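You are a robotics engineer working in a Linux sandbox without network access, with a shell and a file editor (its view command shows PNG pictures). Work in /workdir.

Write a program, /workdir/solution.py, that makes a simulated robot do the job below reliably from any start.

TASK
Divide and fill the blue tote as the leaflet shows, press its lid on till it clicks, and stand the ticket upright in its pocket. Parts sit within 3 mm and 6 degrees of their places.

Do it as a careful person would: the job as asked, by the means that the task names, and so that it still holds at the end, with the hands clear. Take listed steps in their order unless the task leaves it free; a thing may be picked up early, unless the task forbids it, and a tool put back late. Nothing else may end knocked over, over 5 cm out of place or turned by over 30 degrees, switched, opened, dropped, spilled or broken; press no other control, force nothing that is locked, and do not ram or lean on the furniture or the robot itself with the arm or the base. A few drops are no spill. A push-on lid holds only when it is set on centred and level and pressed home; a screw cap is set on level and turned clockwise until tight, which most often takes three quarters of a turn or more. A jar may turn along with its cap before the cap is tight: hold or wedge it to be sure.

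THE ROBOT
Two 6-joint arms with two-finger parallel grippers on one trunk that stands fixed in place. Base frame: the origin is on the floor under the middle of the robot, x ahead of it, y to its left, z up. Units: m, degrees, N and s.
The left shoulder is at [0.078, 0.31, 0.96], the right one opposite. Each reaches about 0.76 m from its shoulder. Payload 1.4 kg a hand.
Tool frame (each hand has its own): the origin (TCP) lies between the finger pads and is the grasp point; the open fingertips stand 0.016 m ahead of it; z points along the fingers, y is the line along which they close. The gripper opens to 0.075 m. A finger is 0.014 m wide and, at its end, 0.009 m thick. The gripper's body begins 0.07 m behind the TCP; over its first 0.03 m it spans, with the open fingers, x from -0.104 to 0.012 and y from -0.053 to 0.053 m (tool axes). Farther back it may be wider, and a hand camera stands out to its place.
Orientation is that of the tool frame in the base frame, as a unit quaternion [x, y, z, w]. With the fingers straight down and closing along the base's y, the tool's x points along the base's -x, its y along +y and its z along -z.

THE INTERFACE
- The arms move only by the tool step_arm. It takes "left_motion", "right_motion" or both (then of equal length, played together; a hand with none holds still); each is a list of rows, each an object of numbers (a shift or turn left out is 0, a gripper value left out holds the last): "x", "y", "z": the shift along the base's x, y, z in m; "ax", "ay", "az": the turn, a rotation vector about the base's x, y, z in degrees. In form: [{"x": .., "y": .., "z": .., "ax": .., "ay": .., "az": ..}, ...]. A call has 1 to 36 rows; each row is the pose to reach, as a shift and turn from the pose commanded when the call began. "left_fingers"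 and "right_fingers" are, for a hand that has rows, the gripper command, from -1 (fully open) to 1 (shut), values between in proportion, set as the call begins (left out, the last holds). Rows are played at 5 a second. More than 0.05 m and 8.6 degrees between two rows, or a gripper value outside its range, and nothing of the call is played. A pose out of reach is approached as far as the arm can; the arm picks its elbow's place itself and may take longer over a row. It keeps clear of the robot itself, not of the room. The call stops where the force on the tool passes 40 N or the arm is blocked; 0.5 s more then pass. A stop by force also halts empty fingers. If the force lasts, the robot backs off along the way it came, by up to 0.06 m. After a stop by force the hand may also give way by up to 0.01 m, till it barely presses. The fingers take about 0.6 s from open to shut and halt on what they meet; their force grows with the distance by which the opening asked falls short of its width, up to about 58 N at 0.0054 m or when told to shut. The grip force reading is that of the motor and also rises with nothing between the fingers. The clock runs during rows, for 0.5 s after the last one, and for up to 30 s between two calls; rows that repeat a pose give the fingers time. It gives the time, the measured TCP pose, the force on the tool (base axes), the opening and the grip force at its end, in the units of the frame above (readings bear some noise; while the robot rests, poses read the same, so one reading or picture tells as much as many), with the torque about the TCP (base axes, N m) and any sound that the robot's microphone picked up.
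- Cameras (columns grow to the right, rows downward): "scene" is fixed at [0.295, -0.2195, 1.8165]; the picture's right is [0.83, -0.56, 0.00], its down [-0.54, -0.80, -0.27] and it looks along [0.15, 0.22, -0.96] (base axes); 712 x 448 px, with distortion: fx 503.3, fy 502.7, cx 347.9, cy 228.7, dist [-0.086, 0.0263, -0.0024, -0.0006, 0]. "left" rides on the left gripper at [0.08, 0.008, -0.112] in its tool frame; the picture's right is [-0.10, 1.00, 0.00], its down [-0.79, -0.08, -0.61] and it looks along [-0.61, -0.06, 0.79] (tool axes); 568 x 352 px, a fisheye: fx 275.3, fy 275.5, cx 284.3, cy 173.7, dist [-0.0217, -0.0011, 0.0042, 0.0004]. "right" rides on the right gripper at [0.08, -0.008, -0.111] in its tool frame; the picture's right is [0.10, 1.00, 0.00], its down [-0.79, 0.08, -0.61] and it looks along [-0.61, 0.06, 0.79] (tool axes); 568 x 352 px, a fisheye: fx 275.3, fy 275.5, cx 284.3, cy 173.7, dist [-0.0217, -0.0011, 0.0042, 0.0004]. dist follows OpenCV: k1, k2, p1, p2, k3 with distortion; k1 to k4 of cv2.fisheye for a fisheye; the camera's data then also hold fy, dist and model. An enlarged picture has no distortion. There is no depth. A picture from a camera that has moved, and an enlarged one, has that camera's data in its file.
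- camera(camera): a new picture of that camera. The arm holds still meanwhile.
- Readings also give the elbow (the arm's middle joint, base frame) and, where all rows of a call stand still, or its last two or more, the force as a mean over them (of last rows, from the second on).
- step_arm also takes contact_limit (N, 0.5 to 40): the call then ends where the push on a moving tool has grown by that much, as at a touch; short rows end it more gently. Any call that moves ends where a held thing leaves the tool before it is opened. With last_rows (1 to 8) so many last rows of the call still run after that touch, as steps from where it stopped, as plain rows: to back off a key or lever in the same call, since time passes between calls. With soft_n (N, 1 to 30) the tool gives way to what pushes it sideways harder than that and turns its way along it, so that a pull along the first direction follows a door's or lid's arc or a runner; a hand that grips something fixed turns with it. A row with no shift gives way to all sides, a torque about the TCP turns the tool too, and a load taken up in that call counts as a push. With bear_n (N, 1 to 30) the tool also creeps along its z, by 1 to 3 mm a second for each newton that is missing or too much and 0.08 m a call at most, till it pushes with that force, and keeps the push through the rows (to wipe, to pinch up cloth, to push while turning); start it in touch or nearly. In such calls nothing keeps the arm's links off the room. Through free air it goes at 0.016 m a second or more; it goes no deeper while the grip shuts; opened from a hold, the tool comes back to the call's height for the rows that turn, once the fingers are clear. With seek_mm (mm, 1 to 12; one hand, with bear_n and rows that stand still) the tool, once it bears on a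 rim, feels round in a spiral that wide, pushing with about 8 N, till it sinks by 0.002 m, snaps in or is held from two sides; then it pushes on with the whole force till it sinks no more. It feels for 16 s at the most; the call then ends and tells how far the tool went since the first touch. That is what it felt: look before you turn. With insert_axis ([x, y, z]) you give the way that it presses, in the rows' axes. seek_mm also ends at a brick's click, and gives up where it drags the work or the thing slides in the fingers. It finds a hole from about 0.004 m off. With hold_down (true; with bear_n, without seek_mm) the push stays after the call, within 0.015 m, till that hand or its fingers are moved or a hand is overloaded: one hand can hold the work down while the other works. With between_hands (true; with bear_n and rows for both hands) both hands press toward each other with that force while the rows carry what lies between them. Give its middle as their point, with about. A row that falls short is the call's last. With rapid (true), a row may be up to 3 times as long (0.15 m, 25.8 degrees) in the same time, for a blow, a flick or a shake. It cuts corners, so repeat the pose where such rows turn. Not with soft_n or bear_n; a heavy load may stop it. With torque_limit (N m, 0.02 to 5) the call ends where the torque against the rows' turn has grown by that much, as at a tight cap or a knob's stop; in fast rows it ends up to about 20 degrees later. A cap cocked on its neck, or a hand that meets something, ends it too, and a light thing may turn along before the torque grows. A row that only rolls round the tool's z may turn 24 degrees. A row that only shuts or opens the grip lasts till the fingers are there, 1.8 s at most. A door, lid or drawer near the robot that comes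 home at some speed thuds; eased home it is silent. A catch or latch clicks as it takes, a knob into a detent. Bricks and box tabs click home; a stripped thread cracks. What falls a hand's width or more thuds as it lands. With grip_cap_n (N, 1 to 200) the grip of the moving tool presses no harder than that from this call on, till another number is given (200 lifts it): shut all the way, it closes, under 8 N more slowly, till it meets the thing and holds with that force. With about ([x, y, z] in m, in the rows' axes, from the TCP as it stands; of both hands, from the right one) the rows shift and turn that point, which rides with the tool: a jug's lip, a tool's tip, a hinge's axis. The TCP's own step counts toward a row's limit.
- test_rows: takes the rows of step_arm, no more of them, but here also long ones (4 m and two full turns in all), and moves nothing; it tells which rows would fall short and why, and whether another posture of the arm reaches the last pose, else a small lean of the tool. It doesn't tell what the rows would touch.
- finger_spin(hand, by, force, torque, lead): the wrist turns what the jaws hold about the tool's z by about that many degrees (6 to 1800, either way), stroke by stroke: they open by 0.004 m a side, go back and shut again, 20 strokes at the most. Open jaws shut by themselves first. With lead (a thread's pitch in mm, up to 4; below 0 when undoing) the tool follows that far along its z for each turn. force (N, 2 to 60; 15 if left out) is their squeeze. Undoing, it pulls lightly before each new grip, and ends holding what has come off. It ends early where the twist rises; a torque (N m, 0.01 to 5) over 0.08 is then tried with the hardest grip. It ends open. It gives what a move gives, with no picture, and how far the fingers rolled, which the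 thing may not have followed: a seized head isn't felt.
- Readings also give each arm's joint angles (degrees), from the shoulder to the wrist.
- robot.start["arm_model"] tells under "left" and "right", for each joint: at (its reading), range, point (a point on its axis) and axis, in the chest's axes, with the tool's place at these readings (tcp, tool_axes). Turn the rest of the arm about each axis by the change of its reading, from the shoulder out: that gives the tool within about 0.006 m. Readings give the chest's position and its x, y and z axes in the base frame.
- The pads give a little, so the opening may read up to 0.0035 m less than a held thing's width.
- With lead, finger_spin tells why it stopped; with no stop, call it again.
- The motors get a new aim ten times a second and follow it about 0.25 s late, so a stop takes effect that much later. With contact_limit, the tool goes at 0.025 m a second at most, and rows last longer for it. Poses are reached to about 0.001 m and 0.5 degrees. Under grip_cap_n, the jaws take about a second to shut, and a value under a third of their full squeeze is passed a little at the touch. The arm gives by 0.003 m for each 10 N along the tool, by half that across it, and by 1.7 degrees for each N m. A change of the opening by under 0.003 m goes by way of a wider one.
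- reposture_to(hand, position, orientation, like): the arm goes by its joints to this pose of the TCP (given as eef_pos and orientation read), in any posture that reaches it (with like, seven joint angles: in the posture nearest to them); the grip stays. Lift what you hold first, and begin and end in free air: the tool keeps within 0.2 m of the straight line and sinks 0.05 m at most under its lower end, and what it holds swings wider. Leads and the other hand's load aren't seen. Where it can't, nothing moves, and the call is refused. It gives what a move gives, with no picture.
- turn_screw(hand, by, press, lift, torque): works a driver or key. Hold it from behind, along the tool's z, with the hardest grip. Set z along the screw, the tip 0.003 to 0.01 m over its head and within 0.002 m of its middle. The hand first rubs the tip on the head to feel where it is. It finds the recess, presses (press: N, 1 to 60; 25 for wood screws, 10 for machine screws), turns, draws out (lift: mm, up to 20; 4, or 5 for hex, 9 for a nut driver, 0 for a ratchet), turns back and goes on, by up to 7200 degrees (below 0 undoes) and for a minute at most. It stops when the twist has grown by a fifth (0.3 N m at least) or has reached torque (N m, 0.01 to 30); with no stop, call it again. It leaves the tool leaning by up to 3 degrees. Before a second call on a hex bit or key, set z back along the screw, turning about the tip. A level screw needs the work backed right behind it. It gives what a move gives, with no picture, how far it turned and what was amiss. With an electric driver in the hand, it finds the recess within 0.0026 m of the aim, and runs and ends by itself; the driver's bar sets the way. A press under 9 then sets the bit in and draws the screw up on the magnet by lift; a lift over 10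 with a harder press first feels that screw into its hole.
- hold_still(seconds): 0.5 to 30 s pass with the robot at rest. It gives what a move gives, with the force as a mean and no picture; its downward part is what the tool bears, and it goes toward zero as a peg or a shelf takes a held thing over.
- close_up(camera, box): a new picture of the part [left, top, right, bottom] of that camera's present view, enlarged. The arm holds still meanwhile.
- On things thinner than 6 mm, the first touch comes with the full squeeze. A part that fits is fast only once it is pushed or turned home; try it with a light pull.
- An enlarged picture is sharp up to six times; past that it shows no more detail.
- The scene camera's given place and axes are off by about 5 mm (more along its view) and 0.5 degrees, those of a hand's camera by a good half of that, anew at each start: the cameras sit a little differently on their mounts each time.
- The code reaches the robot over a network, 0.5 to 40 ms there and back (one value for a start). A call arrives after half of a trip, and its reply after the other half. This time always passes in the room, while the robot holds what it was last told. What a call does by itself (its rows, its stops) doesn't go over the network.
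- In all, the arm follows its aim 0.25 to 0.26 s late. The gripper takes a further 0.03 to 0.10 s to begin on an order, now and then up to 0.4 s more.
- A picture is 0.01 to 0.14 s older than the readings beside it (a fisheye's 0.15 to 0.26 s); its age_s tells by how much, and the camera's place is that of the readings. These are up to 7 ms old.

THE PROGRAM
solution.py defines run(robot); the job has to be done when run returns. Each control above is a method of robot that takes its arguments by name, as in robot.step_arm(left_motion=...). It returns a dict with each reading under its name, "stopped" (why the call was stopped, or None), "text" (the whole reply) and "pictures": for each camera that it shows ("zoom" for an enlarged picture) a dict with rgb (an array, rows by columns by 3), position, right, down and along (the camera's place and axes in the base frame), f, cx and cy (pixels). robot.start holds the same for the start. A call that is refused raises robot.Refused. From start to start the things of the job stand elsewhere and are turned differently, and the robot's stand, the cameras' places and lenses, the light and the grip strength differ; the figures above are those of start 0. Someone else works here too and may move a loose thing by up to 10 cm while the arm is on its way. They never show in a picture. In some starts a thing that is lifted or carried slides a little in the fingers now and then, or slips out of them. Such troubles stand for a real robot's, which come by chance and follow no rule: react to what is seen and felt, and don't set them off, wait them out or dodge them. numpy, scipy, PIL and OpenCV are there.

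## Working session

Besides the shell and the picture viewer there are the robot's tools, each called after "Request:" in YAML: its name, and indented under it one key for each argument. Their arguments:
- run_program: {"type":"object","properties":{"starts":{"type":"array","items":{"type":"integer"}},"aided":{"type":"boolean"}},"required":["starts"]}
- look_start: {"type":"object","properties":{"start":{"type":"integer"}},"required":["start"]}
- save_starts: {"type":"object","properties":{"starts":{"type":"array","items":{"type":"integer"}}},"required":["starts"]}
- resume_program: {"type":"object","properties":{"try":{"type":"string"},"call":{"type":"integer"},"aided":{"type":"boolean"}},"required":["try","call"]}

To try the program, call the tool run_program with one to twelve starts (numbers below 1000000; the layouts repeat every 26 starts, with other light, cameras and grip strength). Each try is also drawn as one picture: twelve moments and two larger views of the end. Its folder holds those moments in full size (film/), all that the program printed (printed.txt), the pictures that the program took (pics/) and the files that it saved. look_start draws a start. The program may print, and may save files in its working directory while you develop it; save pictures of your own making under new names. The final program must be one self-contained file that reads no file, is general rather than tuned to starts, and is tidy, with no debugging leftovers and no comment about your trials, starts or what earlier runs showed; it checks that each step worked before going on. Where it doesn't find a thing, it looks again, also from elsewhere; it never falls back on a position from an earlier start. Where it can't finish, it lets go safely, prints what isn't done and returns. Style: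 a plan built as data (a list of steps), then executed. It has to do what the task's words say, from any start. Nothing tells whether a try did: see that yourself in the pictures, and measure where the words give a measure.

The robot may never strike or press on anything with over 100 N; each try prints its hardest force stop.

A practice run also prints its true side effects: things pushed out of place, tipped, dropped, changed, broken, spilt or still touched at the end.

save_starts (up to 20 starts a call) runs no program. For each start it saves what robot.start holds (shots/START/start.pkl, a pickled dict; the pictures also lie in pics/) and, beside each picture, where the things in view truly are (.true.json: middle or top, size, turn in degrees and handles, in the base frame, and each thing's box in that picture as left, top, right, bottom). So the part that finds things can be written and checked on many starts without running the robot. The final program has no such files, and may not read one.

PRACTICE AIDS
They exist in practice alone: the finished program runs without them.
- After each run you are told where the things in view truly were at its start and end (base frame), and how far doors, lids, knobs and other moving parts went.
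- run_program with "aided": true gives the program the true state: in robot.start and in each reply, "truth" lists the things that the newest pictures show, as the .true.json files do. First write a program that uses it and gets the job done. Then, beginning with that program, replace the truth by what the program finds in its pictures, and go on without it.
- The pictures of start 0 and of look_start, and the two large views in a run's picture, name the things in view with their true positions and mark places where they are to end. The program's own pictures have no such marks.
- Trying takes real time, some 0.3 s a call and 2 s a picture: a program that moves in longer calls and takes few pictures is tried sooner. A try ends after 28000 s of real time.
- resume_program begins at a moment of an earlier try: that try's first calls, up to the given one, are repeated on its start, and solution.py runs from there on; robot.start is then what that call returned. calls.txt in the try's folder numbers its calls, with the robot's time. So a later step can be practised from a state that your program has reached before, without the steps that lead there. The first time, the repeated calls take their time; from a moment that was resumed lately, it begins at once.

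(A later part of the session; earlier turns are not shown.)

```bash
cd /workdir/dev; cat src/g_scene.py src/h_plan.py
```

```text
AREA = np.array([[180.0, -520.0], [860.0, 580.0]])
ROUGH, NEAR, CLOSE = (5, 5, 10, 2.5, 2.5, 3), (6, 6, 4, 1, 1, 3), (2, 2, 2, 0.7, 0.7, 1)
RACK_FLOOR = TABLE + 6
RACKED = [(SHORT, 38), (SHORT, 76), (LONG, -38), (LONG, 0), (TICKET, -76)]
TUBES, PLATES = (SLEEVE, FERRULE, SPACER), (LONG, SHORT, TICKET)
ALL_ROUND = (0, 0, 290), (60, 15, 290), (0, 38, 320), (-60, 15, 290)


def around(point, size, height=30):
    return point[:3] + np.array(list(itertools.product((-size, size), (-size, size), (0, height))))


class Scene:
    """The two arms and what they have seen of the things on the table."""

    def __init__(self, robot):
        self.left, self.right = self.arms = Arm(robot, "left"), Arm(robot, "right")
        self.tote = self.lid = self.rack = self.tote_home = self.rack_home = None
        self.things = []
        self.lanes = itertools.cycle((200, 130, 270))

    def view(self, arm, points):
        return View(arm.photograph(points), arm, self.arms)

    def group(self, thing):
        """The shapes by which a thing is found, the one that gives the top face first."""
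        parts = [(part.shape, part.local) for part in self.things if part.base is thing and thing is self.rack]
        return parts + alone(thing.shape) if len(parts) > 2 else alone(thing.shape) + parts

    def others(self, thing):
        return [(other.shape, other.pose) for other in self.things
                if other is not thing and not (thing is self.rack and other.base is thing)]

    def park(self, arm):
        parked = shift(280, 380 * arm.sign, 1010) @ pointing(0)
        if apart(arm.target, parked) > 1:
            arm.move(arm.within_reach(shift(z=max(0, 930 - arm.target[2, 3])) @ arm.target), parked)

    def call(self, arm):
        """Make room for an arm."""
        self.park(self.right if arm is self.left else self.left)

    def sweep(self):
        """Pictures of the whole table from above, each time from other places."""
        views, sideways = [], next(self.lanes)
        for arm, (x, z, tilt, near, far) in itertools.product(self.arms, ((240, 1125, 2, 230, 520), (270, 1190, 22, 430, 800))):
            self.call(arm)
            pose = pointing(0, tilt)
            pose = shift(*np.array([x, sideways * arm.sign, z]) - (pose @ arm.mount)[:3, 3]) @ pose
            arm.settle(arm.within_reach(pose), rise=5, width=0)
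            for sides in (-80, 260), (170, 520):
                views.append(self.view(arm, list(itertools.product((near, far), np.multiply(sides, arm.sign), [770]))))
        return views

    def circle(self, arm, point, sides, size=95):
        """Pictures of a point from several sides, each given as a swing, a tilt and a distance; more slanted if it is far."""
        views = []
        self.call(arm)
        for swing, tilt, distance in sides:
            poses = [arm.viewpoint(point, distance + 2 * more, arm.radial(point) + swing, tilt + more) for more in range(0, 40, 5)]
            for pose in poses + [arm.within_reach(poses[0])]:
                if arm.margin(pose) >= 0 and pose[2, 3] > 880 and np.hypot(*(pose[:3, 3] - arm_base(arm.sign))[:2]) > 170:
                    arm.settle(pose, rise=15, width=0)
                    views.append(self.view(arm, around(point, size)))
                    break
        return views

    def spot(self, views, group, floor, area=AREA, others=()):
        """Every place where the views may show a group, as (view, match), the best first."""
        (shape, offset), found = group[0], []
        spread = (3, 3, 4, 1.5, 1.5, 5) if shape in TUBES else ROUGH
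        for view in views:
            if tilt_of(offset) > 45:
                poses = view.search_toppled(shape, floor, area, 6)
            elif shape in TUBES:
                poses = view.search(group, floor, area, [0], 1.5, 5)
            else:
                poses = view.search(group, floor, area, np.arange(0, 360 if shape in PLATES else 180, 5), 2.5, 2)
            for pose, flip in itertools.product(poses, (0, 180) if shape in (TOTE, CLOSED, RACK) else (0,)):
                found.append((view, view.fit(group, pose @ turn("z", flip), spread, others)))
        return sorted((pair for pair in found if pair[1].score > 0.4), key=lambda pair: -pair[1].merit)

    def confirm(self, views, thing, floor):
        """The sightings of the tote or the lid, one for a view, turned the way that the views favour."""
        group, others = alone(thing.shape), self.others(thing)
        found = self.spot(views, group, floor, thing.position[:2] + [[-120], [120]], others)
        found = {view: match for view, match in found[::-1]
                 if match.score > 0.72 and match.points > 200 and apart(match.pose, thing.pose) < 50}
        if not found:
            raise Trouble(f"the {thing.name} isn't seen clearly")

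        def agreeing(lead):
            cosines = {view: match.pose[:3, 0] @ lead.pose[:3, 0] for view, match in found.items()}
            return [(view, match if cosines[view] > 0 else match.flipped()) for view, match in found.items() if abs(cosines[view]) > 0.98]

        best = max(map(agreeing, found.values()), key=lambda pairs: sum(match.merit for _, match in pairs))
        votes = [view.fit(group, match.pose, CLOSE, others).score - view.fit(group, match.flipped().pose, CLOSE, others).score
                 for view, match in best]
        note("VOTES", thing.name, np.array(votes) * 100)
        best = [(view, match.flipped() if sum(votes) < 0 else match, thing, floor) for view, match in best]
        thing.put(best[0][1].pose)
        return best

    def note_tubes(self, views):
        """Take the standing tubes from the views, forgetting those noted before."""
        self.things = [thing for thing in self.things if thing.shape not in TUBES or thing.base]
        bodies = self.others(None)
        found = [(match.merit + 0.1 * (shape is SLEEVE), shape, view, match) for shape in TUBES
                 for view, match in self.spot(views, alone(shape), TABLE, AREA, bodies)
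                 if match.points > 110 and clearance([match.pose[:3, 3] + [0, 0, 10]], bodies) > 8]
        found.sort(key=lambda entry: -entry[0])
        while found:
            same = [entry for entry in found if apart(entry[3].pose, found[0][3].pose) < 28]
            found = [entry for entry in found if entry not in same]
            shape = max(TUBES, key=lambda shape: sum(merit**3 for merit, kind, _, _ in same if kind is shape))
            if sum(thing.shape is shape for thing in self.things) < 3:
                poses = [match.pose for _, kind, _, match in same if kind is shape]
                self.things.append(Thing(shape, standing(*np.median(poses, 0)[:2, 3], TABLE)))

    def survey(self):
        """Find every thing, and calibrate the arms on the tote and the lid."""
        views = self.sweep()
        pairs = [(tote, lid) for (_, tote), (_, lid) in itertools.product(
            self.spot(views, alone(TOTE), MAT), self.spot(views, alone(LID), TABLE)) if apart(tote.pose, lid.pose) > 115]
        if not pairs:
            raise Trouble("the tote and its lid aren't in sight")
        tote, lid = max(pairs, key=lambda pair: pair[0].merit + pair[1].merit)
        self.tote, self.lid = self.things = [Thing(TOTE, levelled(tote.pose, MAT)), Thing(LID, levelled(lid.pose, TABLE))]
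        close = []
        for arm in self.right, self.left:
            close += self.circle(arm, self.lid.position, [(0, 25, 300)]) + self.circle(arm, self.tote.position, ALL_ROUND)
        calibrate(self.confirm(views + close, self.tote, MAT) + self.confirm(views + close, self.lid, TABLE))
        racks = self.spot(views, [(shape, shift(y=y)) for shape, y in RACKED] + alone(RACK), RACK_FLOOR, AREA, self.others(None))
        if not racks:
            raise Trouble("the rack with the dividers isn't in sight")
        self.rack = Thing(RACK, levelled(racks[0][1].pose, RACK_FLOOR))
        self.things += [self.rack] + [Thing(shape, self.rack.pose @ shift(y=y), self.rack) for shape, y in RACKED]
        self.tote_home, self.rack_home = self.tote.pose, self.rack.pose
        self.note_tubes(views)
        for _ in range(2):
            if sum(thing.shape in TUBES for thing in self.things) < 9:
                note("FEW", [thing.name for thing in self.things])
                views += self.sweep()
                self.note_tubes(views)


# ---------------------------------------------------------------- choosing grips

RESERVE, TRUNK_RADIUS = 8, 182


class Hold:
    """Where the tool sits on a thing, how wide the thing is there, how far the fingers open and how hard they shut."""

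    def __init__(self, pose, width, opening, cost=0.0, force=FULL_FORCE):
        self.pose, self.width, self.opening, self.cost, self.force = pose, width, opening, cost, force


def tip_at(x, y, z, heading, tilt):
    """The tool pose that puts the middle of the fingertips at a point."""
    return shift(x, y, z) @ pointing(heading, tilt) @ shift(z=-16)


def holds(shape, toppled=False):
    """The ways to hold a thing; those of a toppled tube lean enough to stand it up."""
    if shape in TUBES:
        tilts = (-52, -45, 52, 58) if toppled else range(22, 60, 6)
        return [Hold(tip_at(6.5 * sine, 0, 46 + 3 * abs(sine), 0, tilt), 2 * shape.radius, 2 * shape.radius + 22, abs(tilt - 22) / 25, 16)
                for tilt, sine in zip(tilts, np.sin(np.radians(tilts)))]
    if shape is LID:
        return [Hold(tip_at(0, 0, 40, heading, tilt), width, min(width + 22, OPEN), cost + abs(tilt - 28) / 25)
                for heading, width, cost in ((90, 64, 0), (0, 12, 2)) for tilt in range(22, 56, 6)]
    if shape is TOTE:
        return [Hold(shift(x, y) @ turn("z", heading + flip) @ tip_at(-6, 0, 30, 0, 0), 4.6, 24)
                for x, y, heading in ((0, 56, 0), (64.5, -5.5, 90), (-64.5, -5.5, 90)) for flip in (0, 180)]
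    if shape is TICKET:
        return [Hold(tip_at(0, 3, 29, 90, 0), 64, OPEN)]
    middle, depth = (0, 15) if shape is LONG else (-5.5, 12)
    return [Hold(shift(middle) @ turn("z", flip) @ tip_at(-7 + tilt / 5, 0, shape.height - depth, 0, tilt),
                 3, 24, abs(tilt - 10) / 25) for flip in (0, 180) for tilt in range(-20, 50, 10)]


def symmetries(shape):
    return [turn("z", angle) for angle in range(0, 360, 15 if shape in TUBES else 180 if shape in (LONG, LID, TICKET) else 360)]


class Grip:
    """A way of taking a thing to a goal."""

    def __init__(self, cost, arm, thing, hold, start, end):
        self.cost, self.arm, self.thing, self.hold, self.start, self.end = cost, arm, thing, hold, start, end

    def is_firm(self):
        """Whether the opening suits the thing, the pads giving a little."""
        return max(self.hold.width - 4, 0.7) < self.arm.width < self.hold.width + 2


def effort(arm, pose, width, obstacles, reserve=0):
    """How awkward a tool pose is: infinite where it touches something or leaves less reach than `reserve`."""
    beyond = place(turn("z", arm.radial(pose[:, 3])), [reserve, 0, 20])
    margin = min(arm.margin(pose), arm.margin(shift(*beyond) @ pose)) - reserve / 4
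    if margin < 0 or abs(pose[2, 1]) > 0.2:
        return np.inf
    points = place(pose, hand_points(width))
    room = min(14, points[:, 2].min() - TABLE, np.hypot(*points[points[:, 2] < 930, :2].T).min(initial=999) - TRUNK_RADIUS,
               clearance(points[points[:, 2] < 830], [(shape, at) for shape, at in obstacles if apart(at, pose) < 260]))
    return 6 / (margin + 4) + 16 / (room + 3) + abs(arm.joints(pose)[5]) / 150 if room > 0.8 else np.inf


def best_grip(arms, thing, goal, obstacles, reserve=0):
    """The easiest way for one of the arms to take a thing to a goal."""
    grips, ends, toppled = [], symmetries(thing.shape), tilt_of(thing.pose) > 45
    starts = ends + [way @ shift(z=thing.shape.height) @ turn("x", 180) for way in ends if toppled]
    for arm, hold in itertools.product(arms, holds(thing.shape, toppled)):
        picks = [effort(arm, thing.pose @ way @ hold.pose, hold.opening, obstacles, reserve) for way in starts]
        puts = [effort(arm, goal @ way @ hold.pose, hold.width + 3, obstacles) for way in ends] if min(picks) < np.inf else picks
        grips.append(Grip(hold.cost + min(picks) + min(puts), arm, thing, hold, starts[np.argmin(picks)], ends[np.argmin(puts)]))
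    return min(grips, key=lambda grip: grip.cost)
```

```bash
cd /workdir/dev; cat src/i_work.py
```

```text
# ---------------------------------------------------------------- handling things

SURE = {TOTE: 0.6, CLOSED: 0.5, LID: 0.6, RACK: 0.45, LONG: 0.5, SHORT: 0.5, TICKET: 0.35, SLEEVE: 0.35, FERRULE: 0.35, SPACER: 0.35}
IN_HAND = (2, 1, 2, 1, 2, 1), (5, 2, 6, 2, 8, 2)
DRAWS = (12, 6), (20, 10), (28, 14), (36, 20)
FLOOR = 4.0
PLACES = {LONG: [shift(0, y, FLOOR) for y in (13, -24)], SHORT: [standing(x, 0, FLOOR, 90) for x in (-21.5, 21.5)],
          **{tube: [shift(x, y, FLOOR) for x in (0, -43, 43)] for tube, y in zip(TUBES, (34.5, -5.5, -40))}}


def corners(thing, margin=14):
    shape = thing.shape
    low, high = ([-shape.radius] * 2 + [0], [shape.radius] * 2 + [60]) if shape in TUBES else (shape.low.min(0), shape.high.max(0))
    return place(thing.pose, list(itertools.product(*zip(np.subtract(low, margin), np.add(high, margin)))))


class Worker(Scene):
    """Picks things up and sets them down, looking before each touch."""
    grip = None

    def refit(self, view, thing, *spreads):
        """Update a thing from a view, trying the spreads in turn; tell whether it was seen."""
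        for spread in spreads:
            match = view.fit(self.group(thing), thing.pose, spread, self.others(thing))
            if thing is self.rack and match.score > 0.35:
                match = self.refit_rack(view, match)
            if match.score > SURE[thing.shape] and match.points > 45:
                thing.put(match.pose, thing.base)
                return True
        return False

    def refit_rack(self, view, match):
        """Better a match of the rack by seeing how each plate sits and leans in its slot."""
        rack = self.rack
        for _ in range(2):
            rack.put(match.pose)
            for part in self.things:
                if part.base is rack:
                    self.refit(view, part, (1.5, 0.1, 0.02, 3, 0.02, 0.02))
            match = view.fit(self.group(rack), levelled(rack.pose, rack.position[2]), CLOSE, self.others(rack))
        return match

    def refit_held(self, view):
        """See how the held thing sits; it can slide across the line along which the fingers close."""
        order = [1, 0, 2, 4, 3, 5] if abs(self.grip.hold.pose[0, 1]) > 0.7 else slice(None)
        return self.grip.is_firm() and self.refit(view, self.grip.thing, *np.array(IN_HAND)[:, order])

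    def traces(self, views, thing, area):
        """Where the views may show a thing at rest, as (match, pose); a tube may have toppled."""
        others = [(other.shape, other.pose) for other in self.things if thing not in (other, other.base)]
        rests = [(self.group(thing), np.eye(4), MAT if thing is self.tote else RACK_FLOOR if thing is self.rack else TABLE)]
        if thing.shape in TUBES:
            rests += [([(thing.shape, thing.shape.toppled)], thing.shape.toppled, floor) for floor in (TABLE, MAT + 42)]
        for group, offset, floor in rests:
            for _, match in self.spot(views, group, floor, area, others):
                pose = match.pose if thing is self.tote else levelled(match.pose, floor) @ offset
                turned = thing in (self.tote, self.rack) and pose[:3, 0] @ thing.pose[:3, 0] < 0
                afloat = floor > RACK_FLOOR and apart(match.pose, self.tote.pose) > 85
                if match.score > max(SURE[thing.shape], 0.45) and match.points > 90 and not turned and not afloat:
                    if clearance(place(pose, [[0, 0, thing.shape.height / 2]]), others) > 8:
                        yield match, pose

    def find(self, arm, thing):
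        """Look for a thing that isn't where it was, from one side after another and at last all over the table."""
        found = []
        for side in ALL_ROUND:
            found += self.traces(self.circle(arm, thing.position, [side], 150), thing, thing.position[:2] + [[-200], [200]])
            if any(match.score > SURE[thing.shape] + 0.2 and match.points > 140 for match, _ in found):
                break
        found = found or list(self.traces(self.sweep(), thing, AREA))
        if not found:
            raise Trouble(f"the {thing.name} can't be found")
        _, pose = max(found, key=lambda trace: trace[0].merit)
        note("FOUND", thing.name, pose[:3, 3], (pose - thing.pose)[:3, 3], round(tilt_of(pose)), [(round(m.score, 2), m.points) for m, _ in found])
        if thing.shape in TUBES and tilt_of(pose) < 45 and np.abs(place(inverse(self.tote.pose), pose[:3, 3])[:2]).max() < 55:
            thing.put(self.tote.pose @ levelled(inverse(self.tote.pose) @ pose, FLOOR), self.tote)
        else:
            thing.put(pose)

    def hover(self, arm, stand, target, heights, tolerance, width=None, rise=35):
        """Bring the tool to `target(height)`, which depends on `stand`, till the camera sees it there."""
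        stage, held = 0, self.grip and self.grip.thing
        for _ in range(8):
            arm.settle(arm.within_reach(target(heights[stage])), rise, width=width if stage or held else 0)
            view = self.view(arm, np.vstack([corners(thing) for thing in (stand, held) if thing]))
            if held and not (self.refit_held(view) or stage and self.grip.is_firm()):
                raise Trouble(f"the {held.name} isn't seen in the fingers")
            if not self.refit(view, stand, NEAR):
                self.find(arm, stand)
                raise Trouble(f"the {stand.name} wasn't where it had been")
            point = held.local if held else shift(z=16)
            wanted, reached = arm.within_reach(target(heights[stage])) @ point, arm.pose @ point
            error, off = untwist(inverse(wanted) @ reached), apart(wanted, reached)
            note("hover", stand.name, error)
            if stage and off < tolerance and np.abs(error[3:]).max() < 1.5 * tolerance:
                break
            stage = int(off < 15)
        if not stage or off > 2 * tolerance + 1 or arm.margin(target(0)) < -4:
            raise Trouble(f"the hand doesn't come to rest over the {stand.name}")

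    def fetch(self, grip):
        """Line the fingers up over a thing and grip it."""
        arm, thing, hold = grip.arm, grip.thing, grip.hold

        def gripped():
            """The thing's pose once the fingers have shut: they set a leaning divider straight."""
            racked = thing.base is self.rack and thing.shape is not TICKET
            return self.rack.pose @ levelled(thing.local, 0) if racked else thing.pose

        thing.put(thing.pose @ grip.start, thing.base)
        self.call(arm)
        self.hover(arm, thing.base or thing, lambda z: shift(z=z) @ gripped() @ hold.pose, (60, 28), 2.0, hold.opening)
        arm.move(gripped() @ hold.pose, step=10, rest=2)
        note("down", untwist(inverse(arm.target) @ arm.pose))
        arm.grip(0, hold.force)
        note("width", arm.width)
        if not grip.is_firm():
            arm.grip(hold.opening)
            arm.lift(70)
            raise Trouble(f"the fingers missed the {thing.name}")
        thing.put(gripped(), arm)
        thing.local[1, 3] = 0 if thing is not self.tote else thing.local[1, 3]
        self.grip = grip

    def release(self, gap, base=None):
        arm, thing = self.grip.arm, self.grip.thing
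        self.grip = None
        thing.put(thing.pose, base)
        arm.grip(min(arm.width + gap, OPEN))
        arm.lift(70)

    def easiest(self, shape, goal):
        """The best grip on any thing of a shape that isn't in its place yet; one that is in the tote comes first."""
        loose = [thing for thing in self.things if thing.shape is shape and not thing.in_place]
        if not loose:
            self.note_tubes(self.sweep())
            raise Trouble(f"a {shape.name} is missing")
        loose = [thing for thing in loose if thing.base is self.tote] or loose
        return min((best_grip(self.arms, thing, self.tote.pose @ goal, self.others(thing)) for thing in loose),
                   key=lambda grip: (grip.cost, grip.thing.position[0]))

    def take(self, shape, goal):
        """Pick up the handiest thing of a shape, unless one is held; return the arm, the thing and its goal."""
        if not self.grip:
            grip = self.easiest(shape, goal)
            if grip.cost == np.inf and shape in TUBES + (LID,):
                self.relay(grip.thing, self.tote.pose @ goal, self.others(grip.thing))
                grip = self.easiest(shape, goal)
            if grip.cost == np.inf:
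                raise Trouble(f"the {shape.name} is out of reach")
            note("TAKE", shape.name, grip.arm.side, round(180 - tilt_of(grip.hold.pose)), round(grip.cost, 1))
            racked = grip.thing.base is self.rack
            self.fetch(grip)
            if racked:
                self.draw_rack()
            grip.arm.lift(85)
        return self.grip.arm, self.grip.thing, goal @ self.grip.end

    def draw_rack(self):
        """Draw the rack a little nearer by the gripped divider, if those behind it are hard to reach."""
        arm, rack = self.grip.arm, self.rack
        parts = [part for part in self.things if part.base is rack and part.shape is SHORT]
        others = [(other.shape, other.pose) for other in self.things if other.base is None and other is not rack]

        def cost(pose):
            if clearance(place(pose, RACK.top_edge()[0]), others) < 3:
                return np.inf
            return max(best_grip([arm], Thing(SHORT, pose @ levelled(part.local, 0)), self.tote.pose @ goal,
                                 others + [(RACK, pose)] + [(LONG, self.tote.pose @ goal) for goal in PLACES[LONG]], RESERVE).cost
                       for part in parts for goal in PLACES[SHORT])

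        places = [levelled(pose, rack.position[2]) for pose in [rack.pose] + [
            self.rack_home @ shift(y=-way) @ turn("z", sense * angle) for way, angle in DRAWS for sense in (-1, 1)]]
        choice = parts and int(np.argmin(np.maximum([cost(pose) for pose in places], 6)))
        if choice:
            note("DRAW", choice, np.array([cost(pose) for pose in places]))
            in_hand = inverse(arm.pose) @ rack.pose
            arm.drag(places[choice] @ inverse(places[0]) @ arm.pose)
            note("DRAW", untwist(inverse(places[choice]) @ arm.pose @ in_hand))
            rack.put(levelled(arm.pose @ in_hand, rack.position[2]))

    def free_spots(self, thing):
        """Places among the other things where a thing can stand on the table, the nearest first."""
        about = np.array([other.position for other in self.things if other.base is None] + [self.tote_home[:3, 3] + [90, -250, 0]])
        spots = [standing(x, y, TABLE, bearing(thing.pose[:, 0])) for x in np.arange(self.tote_home[0, 3], about[:, 0].max(), 20)
                 for y in np.arange(about[:, 1].min(), about[:, 1].max(), 20)]
        rim = thing.shape.top_edge()[0] * [1, 1, 0.2]
        for spot in sorted(spots, key=lambda spot: apart(spot, thing.pose))[:400]:
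            if clearance(place(spot, rim), self.others(thing)) > 25 and (thing is self.lid or apart(spot, self.tote_home) > 160):
                yield spot

    def relay(self, thing, goal, later):
        """Set a thing that no grip takes to its goal on the nearest free spot from which one easily does, among the `later` bodies."""
        others, ways = self.others(thing), []
        for spot in self.free_spots(thing):
            grip = best_grip(self.arms, thing, spot, others)
            if grip.cost < np.inf:
                onward = best_grip(self.arms, Thing(thing.shape, spot), goal, later, 2 * RESERVE)
                ways.append((onward.cost + grip.cost / 10, grip, spot))
                if onward.cost < 5.5 or len(ways) > 40:
                    break
        cost, grip, spot = min(ways, key=lambda way: way[0], default=(np.inf, None, None))
        if cost == np.inf:
            raise Trouble(f"the {thing.name} is out of reach")
        note("RELAY", thing.name, thing.position, spot[:3, 3], grip.arm.side, round(180 - tilt_of(grip.hold.pose)))
        self.fetch(grip)
        grip.arm.lift(85)
        self.set_down(spot @ grip.end)

    def set_down(self, spot):
        """Stand the held thing on the table."""
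        arm, thing = self.grip.arm, self.grip.thing
        arm.settle(shift(z=40) @ spot @ inverse(thing.local), 45)
        self.refit_held(self.view(arm, corners(thing)))
        arm.settle(shift(z=20) @ spot @ inverse(thing.local), 30)
        arm.move(shift(z=-3) @ spot @ inverse(thing.local), step=7, rest=2)
        self.release(18)
        thing.put(levelled(thing.pose, TABLE))

    def offset(self, thing, goal):
        return untwist(inverse(self.tote.pose @ goal) @ thing.pose)

    def line_up(self, goal, heights, tolerance=1.0, rise=35):
        arm, thing = self.grip.arm, self.grip.thing
        self.hover(arm, self.tote, lambda z: self.tote.pose @ shift(z=z) @ goal @ inverse(thing.local), heights, tolerance, rise=rise)

    def guide(self, poses, swing=0.0):
        """Lead the held thing through poses in the tote's frame, the first joint pulling `swing` degrees aside."""
        arm, thing = self.grip.arm, self.grip.thing
        poses = [self.tote.pose @ pose @ inverse(thing.local) for pose in poses]
        arm.target = poses[-1]
        arm.play([arm.joints(pose) + [swing, 0, 0, 0, 0, 0] for pose in poses + poses[-1:] * 2])

    def lower(self, goal, path):
        """Lower the held thing along (x, y, z) steps from its goal; tell the height that it got to."""
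        arm, thing = self.grip.arm, self.grip.thing
        self.guide([goal @ shift(*step) for step in path])
        note("lower", path[-1][2], self.offset(thing, goal), arm.reply[arm.side + "_ft_force"])
        return self.offset(thing, goal)[2]

    def sink(self, goal):
        """Lower a tube in short steps, each steered against the stray of the last; tell whether it got down."""
        steer = np.zeros(3)
        for z in 44, 39, 33, 27, 17, 8, 2, -1.5, -2, -3, -4:
            wanted = np.array([0.8 if z > 30 else 1.4, 0, z])
            height = self.lower(goal, [wanted + steer])
            if z < 0 and height < 1 or z < 20 and height > 33:
                break
            steer = np.clip(steer + [0.7, 0.4, 0.4] * (wanted - self.offset(self.grip.thing, goal)[:3]), [-4, -3, -9], [4, 3, 4])
        return height < 6

    def slide_in(self, mouth, bias, heights, rise=35):
        """A plate comes down a little to one end of its slot and slides along till that end drops in too."""
        outward = (inverse(self.tote.pose @ mouth) @ turn("z", self.grip.arm.radial(self.tote.position)))[:2, :2]
        along, inward = np.array([np.sign(outward[0] @ [1, -1]), 0]), np.array([0, -outward[1, 0]])
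        slide = (-1.2, 0, 5), (-1.2, 0.5, 0.5), (0.3, 1, -0.5), (1.8, 1, -1.5), (1.8, 0.5, -5), (0.6, 0, -8)
        self.line_up(mouth @ shift(*(bias - 1.2) * along), heights, rise=rise)
        return self.lower(mouth, [(*(bias + x) * along + y * inward, z) for x, y, z in slide])

    def recover(self):
        """Rise clear after a trouble, and look for a thing that has left the fingers."""
        for arm in self.arms:
            if arm.pose[2, 3] < 860:
                if 0.7 < arm.width < 8 and not self.grip:
                    arm.grip(arm.width + 12)
                arm.lift(865 - arm.pose[2, 3])
        if self.grip:
            self.grip.arm.grip(0, self.grip.hold.force)
            if not self.grip.is_firm():
                arm, thing, self.grip = self.grip.arm, self.grip.thing, None
                note("DROP", thing.name, thing.position, place(inverse(self.tote.pose), thing.position))
                thing.put(levelled(thing.pose, TABLE))
                self.find(arm, thing)

    def withdraw(self):
        """Set down whatever is still held, and take both hands away."""
        if self.grip:
            arm, thing = self.grip.arm, self.grip.thing
            spots = (spot @ way for spot in self.free_spots(thing) for way in symmetries(thing.shape))
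            self.set_down(next((spot for spot in spots if arm.margin(shift(z=40) @ spot @ inverse(thing.local)) > 0),
                               self.tote.pose @ shift(z=44)))
        for arm in self.arms:
            self.park(arm)
```

```bash
cd /workdir/dev; cat src/j_job.py src/k_run.py; cat devtail.py
```

```text
# ---------------------------------------------------------------- the steps of the job

BIASES = 0, -0.6, 0.6, -1.2, 1.2, 0
RIB_TOP = 41.0
LID_PLACE = shift(z=38)
TICKET_PLACE = shift(0, -64, FLOOR)


def cornered(end, x, z, lean=8):
    """The ticket at its pocket, with the lower corner at that end down at `x` and `z`."""
    return standing(end * x, -66.5, z, -1.3 * end) @ turn("x", lean) @ turn("y", 4.5 * end) @ shift(-32 * end)


class Packer(Worker):
    """Each step does its part of the job and checks it, or raises Trouble."""

    def faced(self):
        """The tote on its spot, turned so that the left hand can put in all that the rack holds."""
        arm, home = self.left, self.tote_home[:3, 3]

        def cost(pose):
            goals = {SHORT: standing(0, 0, FLOOR, 90), TICKET: cornered(self.far_end(pose), 28, 40)}
            return abs(wrap(bearing(pose[:, 0]) - bearing(self.tote.pose[:, 0]))) / 180 + sum(
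                min(best_grip([arm], Thing(shape, part.pose), pose @ goals[shape], [(CLOSED, pose)] * (shape is TICKET)).cost, 9)
                for part in self.things if (shape := part.shape) in goals)

        return min((standing(*home, arm.radial(home) + yaw) for yaw in (-15, 165)), key=cost)

    def ready_lid(self):
        """Bring the lid nearer now if the filled tote would stand in the hand's way."""
        tote = self.faced()
        later = [(FILLED, tote)] + [(shape, pose) for shape, pose in self.others(self.lid) if shape not in TUBES + (TOTE,)]
        if best_grip(self.arms, self.lid, tote @ LID_PLACE, later, 1.5 * RESERVE).cost == np.inf:
            self.relay(self.lid, tote @ LID_PLACE, later)

    def face_tote(self):
        goal = self.faced()
        note("YAW", bearing(self.tote.pose[:, 0]), bearing(goal[:, 0]))
        for _ in range(5):
            angle = wrap(bearing(goal[:, 0]) - bearing(self.tote.pose[:, 0]))
            if abs(angle) < 12 and apart(self.tote.pose, goal) < 25:
                return
            self.turn_tote(self.left, angle)
        raise Trouble("the tote doesn't turn")

    def turn_tote(self, arm, angle):
        """Take the tote by its wall to where it was first seen, and turn it as far towards the angle as the wrist goes."""
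        tote = self.tote

        def sweep(hold):
            poses = [standing(*self.tote_home[:2, 3], tote.position[2], bearing(tote.pose[:, 0]) + part) @ hold.pose
                     for part in np.linspace(0, angle, int(abs(angle) / 6) + 2)]
            return list(itertools.takewhile(lambda pose: effort(arm, pose, hold.opening, [], 12) < np.inf, poses))

        hold = max(holds(TOTE), key=lambda hold: len(sweep(hold)) - effort(arm, tote.pose @ hold.pose, hold.opening, self.others(tote)))
        self.fetch(Grip(0, arm, tote, hold, np.eye(4), np.eye(4)))
        poses = sweep(hold)
        arm.lift(20)
        arm.move(shift(z=24) @ poses[0], step=15)
        arm.play([arm.joints(shift(z=24) @ pose) for pose in poses])
        arm.move(shift(z=-3) @ poses[-1], step=9, rest=2)
        self.release(14)
        if not self.refit(self.view(arm, corners(tote)), tote, ROUGH):
            self.find(arm, tote)

    def inspect(self, arm, thing, goal, spread):
        """Look at a thing that was put into the tote; return its offset from its goal."""
        view = self.view(arm, corners(self.tote))
        thing.put(self.tote.pose @ goal, self.tote)
        seen = self.refit(view, self.tote, NEAR), self.refit(view, thing, spread)
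        note("PLACED", thing.name, seen, place(inverse(self.tote.pose), thing.position), self.offset(thing, goal))
        return self.offset(thing, goal)

    def slot_divider(self, shape, goal):
        arm, thing, goal = self.take(shape, goal)
        for bias in BIASES:
            if self.slide_in(goal @ shift(z=RIB_TOP - FLOOR), bias, (24, 11)) < -1.5:
                height = self.lower(goal, [(0, 0, z) for z in (23, 17, 11, 5, -1, -3)])
                if height < 9:
                    break
            arm.lift(54 - self.offset(thing, goal)[2])
        else:
            raise Trouble(f"the {thing.name} doesn't go into its slots")
        if height > 1:
            self.lower(goal, [(0, 0, -4 - height)])
        self.release(8, self.tote)
        self.inspect(arm, thing, goal, (0.7, 0.7, 4, 2, 3, 0.5))
        thing.put(self.tote.pose @ goal, self.tote)
        thing.in_place = True

    def stand_tube(self, shape, goal):
        arm, thing, goal = self.take(shape, goal)
        for _ in range(4):
            self.line_up(goal @ shift(0.5), (76, 50), 1.2)
            if self.sink(goal):
                break
            arm.lift(62 - self.offset(thing, goal)[2])
        else:
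            raise Trouble(f"the {thing.name} doesn't go into its cell")
        self.release(9, self.tote)
        along, across = goal[:2, :2] @ (self.inspect(arm, thing, goal, (3, 3, 0.5, 0.3, 0.3, 0.01))[:2] + [0.5, 0])
        off = np.hypot(along, min(abs(across), 2))
        thing.tries += 1
        if shape is not SLEEVE and off > 2.2 + 0.2 * thing.tries:
            raise Trouble(f"the {thing.name} stands {off:.1f} mm off its place")
        thing.put(self.tote.pose @ goal, self.tote)
        thing.in_place = True

    def clicked(self):
        return any("snap" in arm.heard for arm in self.arms)

    def close_tote(self):
        if not self.clicked():
            self.press_lid(self.set_lid())
        if not self.clicked():
            raise Trouble("the lid didn't click")
        self.tote.shape = CLOSED
        self.things = [thing for thing in self.things if thing.base is not self.tote and thing is not self.lid]

    def set_lid(self):
        arm, lid, goal = self.take(LID, LID_PLACE)
        for _ in range(5):
            self.line_up(goal, (43, 15))
            if self.lower(goal, [(0, 0, z) for z in (10, 7, 4, 1, -3)]) < 3.5:
                self.release(20)
                return arm
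            arm.lift(25)
        raise Trouble("the lid doesn't go over the rim")

    def press_lid(self, arm):
        """Press ever harder on the middle of the handle, with the fingers shut, till the lid snaps."""
        def handle(z=0):
            return shift(*place(self.lid.pose, [0, 0, 54 + z])) @ tip_at(0, 0, 0, arm.radial(self.lid.position), 10)

        self.hover(arm, self.lid, handle, (40, 15), 1.5, width=0)
        arm.move(handle(), step=5, rest=2)
        for depth in range(30, 140, 12):
            clicked = self.clicked()
            arm.play([arm.pressing(handle(), depth)] * 3)
            note("press", depth, (arm.pose - handle())[:3, 3], arm.reply[arm.side + "_ft_force"])
            if clicked or arm.reply[arm.side + "_ft_force"][2] > 30:
                break
        arm.play([arm.joints(handle())] * 2)
        arm.lift(60)

    def far_end(self, tote):
        """1 if the pocket's +x end is the one farther from the left shoulder, else -1."""
        return np.sign(np.cos(np.radians(bearing(tote[:, 0]) - self.left.radial(tote[:, 3]))))

    def pocket_ticket(self):
        """The ticket is held by its edges and leans outward, so that the fingers pass the lid.

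        One corner goes in through the pocket's open front and follows its back to the end, till the other drops in.
        """
        end = self.far_end(self.tote.pose)
        arm, ticket, _ = self.take(TICKET, cornered(end, 28, 20))

        def bottom():
            return place(inverse(self.tote.pose) @ ticket.pose, [[32, 0, 0], [-32, 0, 0]])

        def aim(x, z, steeper=0):
            lean = np.degrees(np.arctan((6 - ticket.local[0, 3]) / 29)) + spare
            return cornered(end, x, z, np.clip(lean, 6, 12) - steeper) @ self.grip.end

        def lead(start, goal, swing):
            self.guide([aim(*point) for point in np.linspace(start, goal, 4)[1:]], -end * arm.sign * swing)
            note("go", goal, bottom().ravel(), untwist(inverse(self.tote.pose) @ ticket.pose @ inverse(self.grip.end))[3:], arm.reply[arm.side + "_ft_force"])

        for spare in 2, 4, 0.5, 3:
            self.hover(arm, self.tote, lambda z: self.tote.pose @ aim(22, 30 + z) @ inverse(ticket.local), (50, 0), 1.5, rise=55)
            note("go", untwist(ticket.local))
            lead((22, 30), (22, 17), 0)
            lead((22, 17), (22, 17), 1.7)
            for x in range(38, 54, 3):
                lead((x - 6, 15), (x, 15), 1.5)
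                if bottom()[:, 2].max() < 20.5:
                    break
            lead((35, 15, 0), (34, 8, 1.5), 1.0)
            seen = self.refit(self.view(arm, corners(self.tote)), self.tote, NEAR)
            note("go", seen, bottom().ravel())
            if bottom()[:, 2].max() < 18.5 and bottom()[:, 1].mean() > -66:
                break
            arm.lift(30)
        else:
            raise Trouble("the ticket doesn't go into the pocket")
        self.release(20, self.tote)
        ticket.in_place = True

    def check_ticket(self):
        """Look from above and in front of the pocket whether the ticket stands in it."""
        ticket = next(thing for thing in self.things if thing.shape is TICKET)
        for out in 70, 110, 40:
            for view in self.circle(self.left, place(self.tote.pose, [0, -64 - out, 20]), [(0, 5, 280)], 130):
                ticket.put(self.tote.pose @ TICKET_PLACE, self.tote)
                seen = self.refit(view, self.tote, NEAR) and self.refit(view, ticket, (1, 1.5, 4, 5, 2, 1))
                offset = self.offset(ticket, TICKET_PLACE)
                note("PLACED", "ticket", seen, offset)
                if seen and offset[2] < 5.5 and np.abs(offset[3:]).max() < 6:
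                    return
        raise Trouble("the ticket isn't seen upright in its pocket")


# ---------------------------------------------------------------- the plan and its execution

TRIES = 7
PLAN = [
    ("find the things on the table", Packer.survey),
    ("have the lid within reach", Packer.ready_lid),
    ("turn the tote towards the left hand", Packer.face_tote),
    *[(f"slot in a {shape.name}", Packer.slot_divider, shape, goal) for shape in (LONG, SHORT) for goal in PLACES[shape]],
    *[(f"stand a {shape.name} in its cell", Packer.stand_tube, shape, goal) for shape in TUBES for goal in PLACES[shape]],
    ("press the lid on till it clicks", Packer.close_tote),
    ("stand the ticket in its pocket", Packer.pocket_ticket),
    ("see that the ticket stands upright", Packer.check_ticket),
]


def attempt(robot, packer, words, action, *arguments):
    """Do a step, again after each trouble; tell whether it worked."""
    for count in range(TRIES):
        try:
            if count:
                packer.recover()
            action(packer, *arguments)
            return True
        except (Trouble, robot.Refused, ValueError, cv2.error) as trouble:
            note("trouble", trouble)
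            print(f"Trouble while trying to {words}: {trouble}")
    return False


def run(robot):
    packer = Packer(robot)
    done = len(list(itertools.takewhile(lambda step: attempt(robot, packer, *step), PLAN)))
    clear = attempt(robot, packer, "take the hands away", Packer.withdraw)
    undone = list(dict.fromkeys(step[0] for step in PLAN[done:])) + ["take the hands away"] * (not clear)
    print("Not done: " + "; ".join(undone) if undone else "The tote is filled and shut, and the ticket stands in its pocket.")


# ---------------------------------------------------------------- development only
import pickle, time, traceback
np.set_printoptions(suppress=True, linewidth=200, precision=1)
SHAPES = {s.name: s for s in (TOTE, CLOSED, LID, RACK, LONG, SHORT, TICKET) + TUBES}
class Proxy:
    def __init__(self, robot): self.robot, self.start, self.Refused, self.n, self.last, self.calls = robot, robot.start, robot.Refused, 0, robot.start, []
    def __getattr__(self, name):
        def call(**k):
            r = getattr(self.robot, name)(**k); self.n += 1
            if name != 'close_up':
                self.last = r; self.calls.append((self.n, {a: b for a, b in r.items() if a not in ('pictures', 'truth')}))
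                tail = r['text'].split('\n')[0]
                if 'commanded pose now' in r['text'] and not r['stopped'] or r.get('heard') and 'snap' not in str(r['heard']):
                    print('  #%d' % self.n, r['stopped'], [l[:150] for l in r['text'].split('\n') if any(w in l for w in ('click', 'thud', 'heard', 'sound', 'short'))])
            else: self.truth = r.get('truth')
            return r
        return call
FITS = []
NOTES = open('notes.txt', 'w')
def note(*a):
    print('#%d' % PROXY.n, *a, file=NOTES, flush=True)
    if a[0] in LOUD: print('#%d' % PROXY.n, *a)
LOUD = ('LID', 'PRESS', 'TROUBLE')
_init, _fit = View.__init__, View.fit
def init(self, picture, arm, hands):
    _init(self, picture, arm, hands); self.n = PROXY.n; self.truth = PROXY.truth
    self.rec = dict(n=self.n, side=arm.side, q=arm.q, f=self.focal, c=self.centre, hands=[(h.width, h.pose) for h in hands], truth=self.truth, offset=arm.offset, mount=arm.mount)
def fit(self, group, guess, spread, others=()):
    m = _fit(self, group, guess, spread, others)
    FITS.append(dict(view=self.rec, offset=self.arm.offset, mount=self.arm.mount, group=[(s.name, p) for s, p in group], guess=guess, spread=spread, others=[(s.name, p) for s, p in others], pose=m.pose, score=m.score, points=m.points, info=m.information, last=self.n == PROXY.n))
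    return m
View.__init__, View.fit = init, fit
def save(w, extra=None):
    ix = lambda b: None if b is None else b.side if isinstance(b, Arm) else w.things.index(b)
    pickle.dump(dict(arms=[{k: v for k, v in a.__dict__.items() if k not in ('robot', 'reply', 'lens')} for a in w.arms], lens=[{k: v for k, v in a.lens.items() if k != 'rgb'} for a in w.arms],
                     things=[(t.name, t.local, ix(t.base)) for t in w.things], extra=extra, n=PROXY.n), open('state%03d.pkl' % PROXY.n, 'wb'))
def restore(cls, robot, path):
    d = pickle.load(open(path, 'rb')); w = cls.__new__(cls); w.arms = []
    for a, lens in zip(d['arms'], d['lens']):
        arm = Arm.__new__(Arm); arm.__dict__.update(a); arm.robot, arm.lens, arm.reply = robot, lens, robot.start; w.arms.append(arm)
    w.left, w.right = w.arms; w.things = []
    for n, local, _ in d['things']: t = Thing(SHAPES[n], local); w.things.append(t)
    for t, (_, _, b) in zip(w.things, d['things']): t.base = None if b is None else getattr(w, b) if isinstance(b, str) else w.things[b]
    w.tote, w.lid, w.rack = [[t for t in w.things if t.shape is s][0] for s in (TOTE, LID, RACK)]; PROXY.n = d['n']
    return w, d['extra']
job = run
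def run(robot):
    global PROXY
    PROXY = Proxy(robot); t0 = time.time()
    try: main(PROXY)
    except Exception: traceback.print_exc(limit=-3, file=__import__('sys').stdout)
    finally: pickle.dump((FITS, PROXY.calls), open('log.pkl', 'wb')); print('calls', PROXY.n, 'time', PROXY.last['time'])
```

```bash
cd /workdir/dev; cat rp.py; cat p1.py p3.py; cat why.py; cat ed.py
```

```text
from dv import *
SH={s.name:s for s in (TOTE,CLOSED,LID,RACK,LONG,SHORT,TICKET)+TUBES}
NM={'tote':'blue tote','lid':'tote lid','long divider':'long divider','short divider':'short divider','ticket':'batch ticket','red sleeve':'anodised grip sleeve','chrome ferrule':'grooved chrome ferrule','black tube':'blacked spacer tube'}
class H:
    def __init__(s,w,p): s.width,s.pose=w,p
class Run:
    def __init__(s,name):
        s.dir=(glob.glob('/workdir/runs/%s'%name) or sorted(glob.glob('/workdir/runs/%s*'%name)))[-1]; s.fits,c=pickle.load(open(s.dir+'/log.pkl','rb')); s.calls=dict(c)
        zs=[int(l.split()[0]) for l in open(s.dir+'/calls.txt') if l.split()[-1]=='close_up']; s.files=dict(zip(zs,sorted(glob.glob(s.dir+'/pics/*zoom.png'),key=lambda p:int(p.split('/')[-1].split('_')[0]))))
        for f in s.fits: f['n']=f['view']['n']; f['G']=[(SH[n],p) for n,p in f['group']]; f['O']=[(SH[n],p) for n,p in f['others']]; f['name']=f['group'][0][0] if len(f['group'])==1 else 'rack'
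    def view(s,f):
        r=f['view']; a=RecArm(r['side'],f['mount']); a.offset=f['offset']; a.q=r['q']
        raw=cv2.imread(s.files[r['n']])[...,::-1]
        off,a.offset,a.mount=a.offset,r['offset'],r['mount']
        v=View(dict(rgb=raw,f=r['f'],cx=r['c'][0],cy=r['c'][1]),a,[H(*h) for h in r['hands']]); v.raw=raw; a.offset,a.mount=off,f['mount']; return v
    def at(s,n): return [f for f in s.fits if f['n']==n]
    def pic(s,n,k=1,last=9):
        F=s.at(n)[-last:]; v=s.view(F[0]); im=overlay(v,[],k)
        for j,f in enumerate(F):
            for u in v.contour(f['G'],f['pose'],f['O'])[0]: cv2.circle(im,tuple(np.round(((u+.5)*k-.5)*8).astype(int)),6,[(0,255,0),(0,255,255),(0,0,255)][j%3],-1,cv2.LINE_AA,3)
        return im
    def table(s,a=0,b=9999):
        for f in s.fits:
            if a<=f['n']<=b and f['last']: print(f['n'],f['view']['side'][0],f['name'],'%.2f'%f['score'],f['points'],np.round(untwist(inverse(f['guess'])@f['pose']),1))
    def truth(s,n,name): return [(np.round(np.array(t['centre'])*1e3).astype(int).tolist(),t['yaw']) for t in s.at(n)[0]['view']['truth'] or [] if t['name']==NM[name]]
    def show(s,ns,cols=3,size=None,k=1): mont([s.pic(n,k) if s.at(n) else cv2.imread(s.files[n]) for n in ns],cols,size,labels=ns)
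from rp import *
import core, sys
def note(*a): pass
core.note=note
class A(Arm):
    def __init__(s,side): s.side=side; s.sign=1 if side=='left' else -1; s.offset=np.zeros(6); s.mount=MOUNT[side]
def world(s):
    L=layout(s); w=Packer.__new__(Packer); w.left,w.right=w.arms=A('left'),A('right')
    T=tpose(L['blue tote'][0]); T[2,3]=743; w.tote=Thing(TOTE,T); w.lid=Thing(LID,levelled(tpose(L['tote lid'][0]),TABLE)); w.tote_home=T
    lo=[np.array(t['centre'])*1e3 for t in L['long divider']]; sh=np.mean([np.array(t['centre'])*1e3 for t in L['short divider']],0)
    c=min(lo,key=lambda p:np.linalg.norm(p-sh)); w.rack=Thing(RACK,standing(c[0],c[1],746,bearing(sh-c)-90)); w.rack_home=w.rack.pose
    w.things=[w.tote,w.lid,w.rack]+[Thing(a,w.rack.pose@shift(y=y),w.rack) for a,y in RACKED]
    for a in TUBES: w.things+=[Thing(a,levelled(tpose(t),TABLE)) for t in L.get(NM[a.name],[])]
    return w
if __name__=='__main__':
  for s in range(26):
    w=world(s); arm=w.left; out=[]
    def cost(pose,part): return min(h.cost+effort(arm,pose@part.local@h.pose,h.opening,[]) for h in holds(part.shape))
    P=[p for p in w.things if p.base is w.rack]; P.sort(key=lambda p:p.local[1,3])
    print(s,np.round([cost(w.rack.pose,p) for p in P],1),end=' ')
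    if max(cost(w.rack.pose,p) for p in P[1:])>3:
        print([(way,sense*angle,round(max(cost(pose,p) for p in P[2:]),1),round(clearance(place(pose,RACK.top_edge()[0]),w.others(w.rack)))) for way,angle in DRAWS for sense in (-1,1) for pose in [w.rack_home@shift(y=-way)@turn('z',sense*angle)]],end='')
    print()
from p1 import *
import time
rng=None
class A2(A):
    def lift(s,h): pass
    def drag(s,pose): s.q=s.joints(shift(*rng.normal(0,2,2))@pose)
class Sim(Packer):
    def fetch(s,grip):
        t=grip.thing; t.put(t.pose@grip.start,t.base); grip.arm.q=grip.arm.joints(t.pose@grip.hold.pose); grip.arm.target=grip.arm.pose; t.put(t.pose,grip.arm); s.grip=grip
    def set_down(s,spot): t=s.grip.thing; t.put(spot@standing(*rng.normal(0,4,2),0,rng.normal(0,2))); s.grip=None
    def turn_tote(s,arm,angle): s.tote.put(standing(*s.tote_home[:2,3]+rng.normal(0,5,2),743,bearing(s.tote.pose[:,0])+angle+rng.normal(0,4)))
    def put(s,shape,goal):
        arm,t,goal=s.take(shape,goal); t.put(s.tote.pose@goal,s.tote); t.in_place=True; s.cost=s.grip.cost; s.grip=None
def disturb(w,shape):
    ts=[t for t in w.things if t.shape is shape and t.base is None]
    t=ts[rng.integers(len(ts))]
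    for _ in range(50):
        a=rng.uniform(0,6.28); p=shift(*rng.uniform(40,100)*np.array([np.cos(a),np.sin(a)]))@t.pose
        if clearance(place(p,t.shape.top_edge()[0]*[1,1,.2]),w.others(t))>20 and apart(p,w.tote.pose)>110 and w.tote_home[0,3]-90<p[0,3]<xmax and min(np.hypot(*(p[:2,3]-arm_base(k)[:2])) for k in (1,-1))<700: t.put(p); return t
if __name__=='__main__':
  for seed in eval(sys.argv[1]):
    rng=np.random.default_rng(seed); w=world(seed); w.__class__=Sim; log=[]
    core.note=lambda *a: log.append('%s:%s'%(a[0],a[1] if a[0]=='RELAY' or len(a)>2 else '')) if a[0] in('RELAY','DRAW') and len(a)>2 else None
    for a in w.arms: a.__class__=A2; a.offset=rng.normal(0,1.2,6)
    xmax=max(t.position[0] for t in w.things)+10
    t0=time.time(); costs=[]; hit=rng.integers(4,14)
    try:
        w.ready_lid(); w.face_tote()
        for i,step in enumerate(PLAN[3:16]+[(0,0,LID,LID_PLACE)]):
            if i==hit and seed>=26: t=disturb(w,step[2]); log.append('moved:%s'%(t and (t.name,np.round(t.position[:2]))if t else None,))
            w.put(*step[2:]); costs.append(w.cost)
        w.tote.shape=CLOSED; w.things=[t for t in w.things if t.base is not w.tote]
        w.put(TICKET,cornered(w.far_end(w.tote.pose),28,20)); costs.append(w.cost); r='ok'
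    except Trouble as e: r='FAIL %s step %d'%(e,len(costs))
    print(seed,r,'max %.1f@%d'%(max(costs or [0]),np.argmax(costs or [0])),log,'%ds'%(time.time()-t0),flush=True)
from rp import *
import re,sys
R=Run(sys.argv[1]); a,b=int(sys.argv[2]),int(sys.argv[3]); side=sys.argv[4]
for n,r in R.calls.items():
    if a<=n<=b: print(n,np.array(r[side+'_eef_pos'])*1e3,np.delete(r[side+'_joint angles'],2),r[side+'_ft_force'],round(r[side+'_width']*1e3,1),[l for l in r['text'].split('\n') if not re.match(r'(time|left_|right_|chest|truth|left joints|right joints)',l)])
def sub(f,a,b):
    p='/workdir/dev/src/'+f; s=open(p).read(); assert s.count(a)==1,(f,a[:60],s.count(a)); open(p,'w').write(s.replace(a,b))
```

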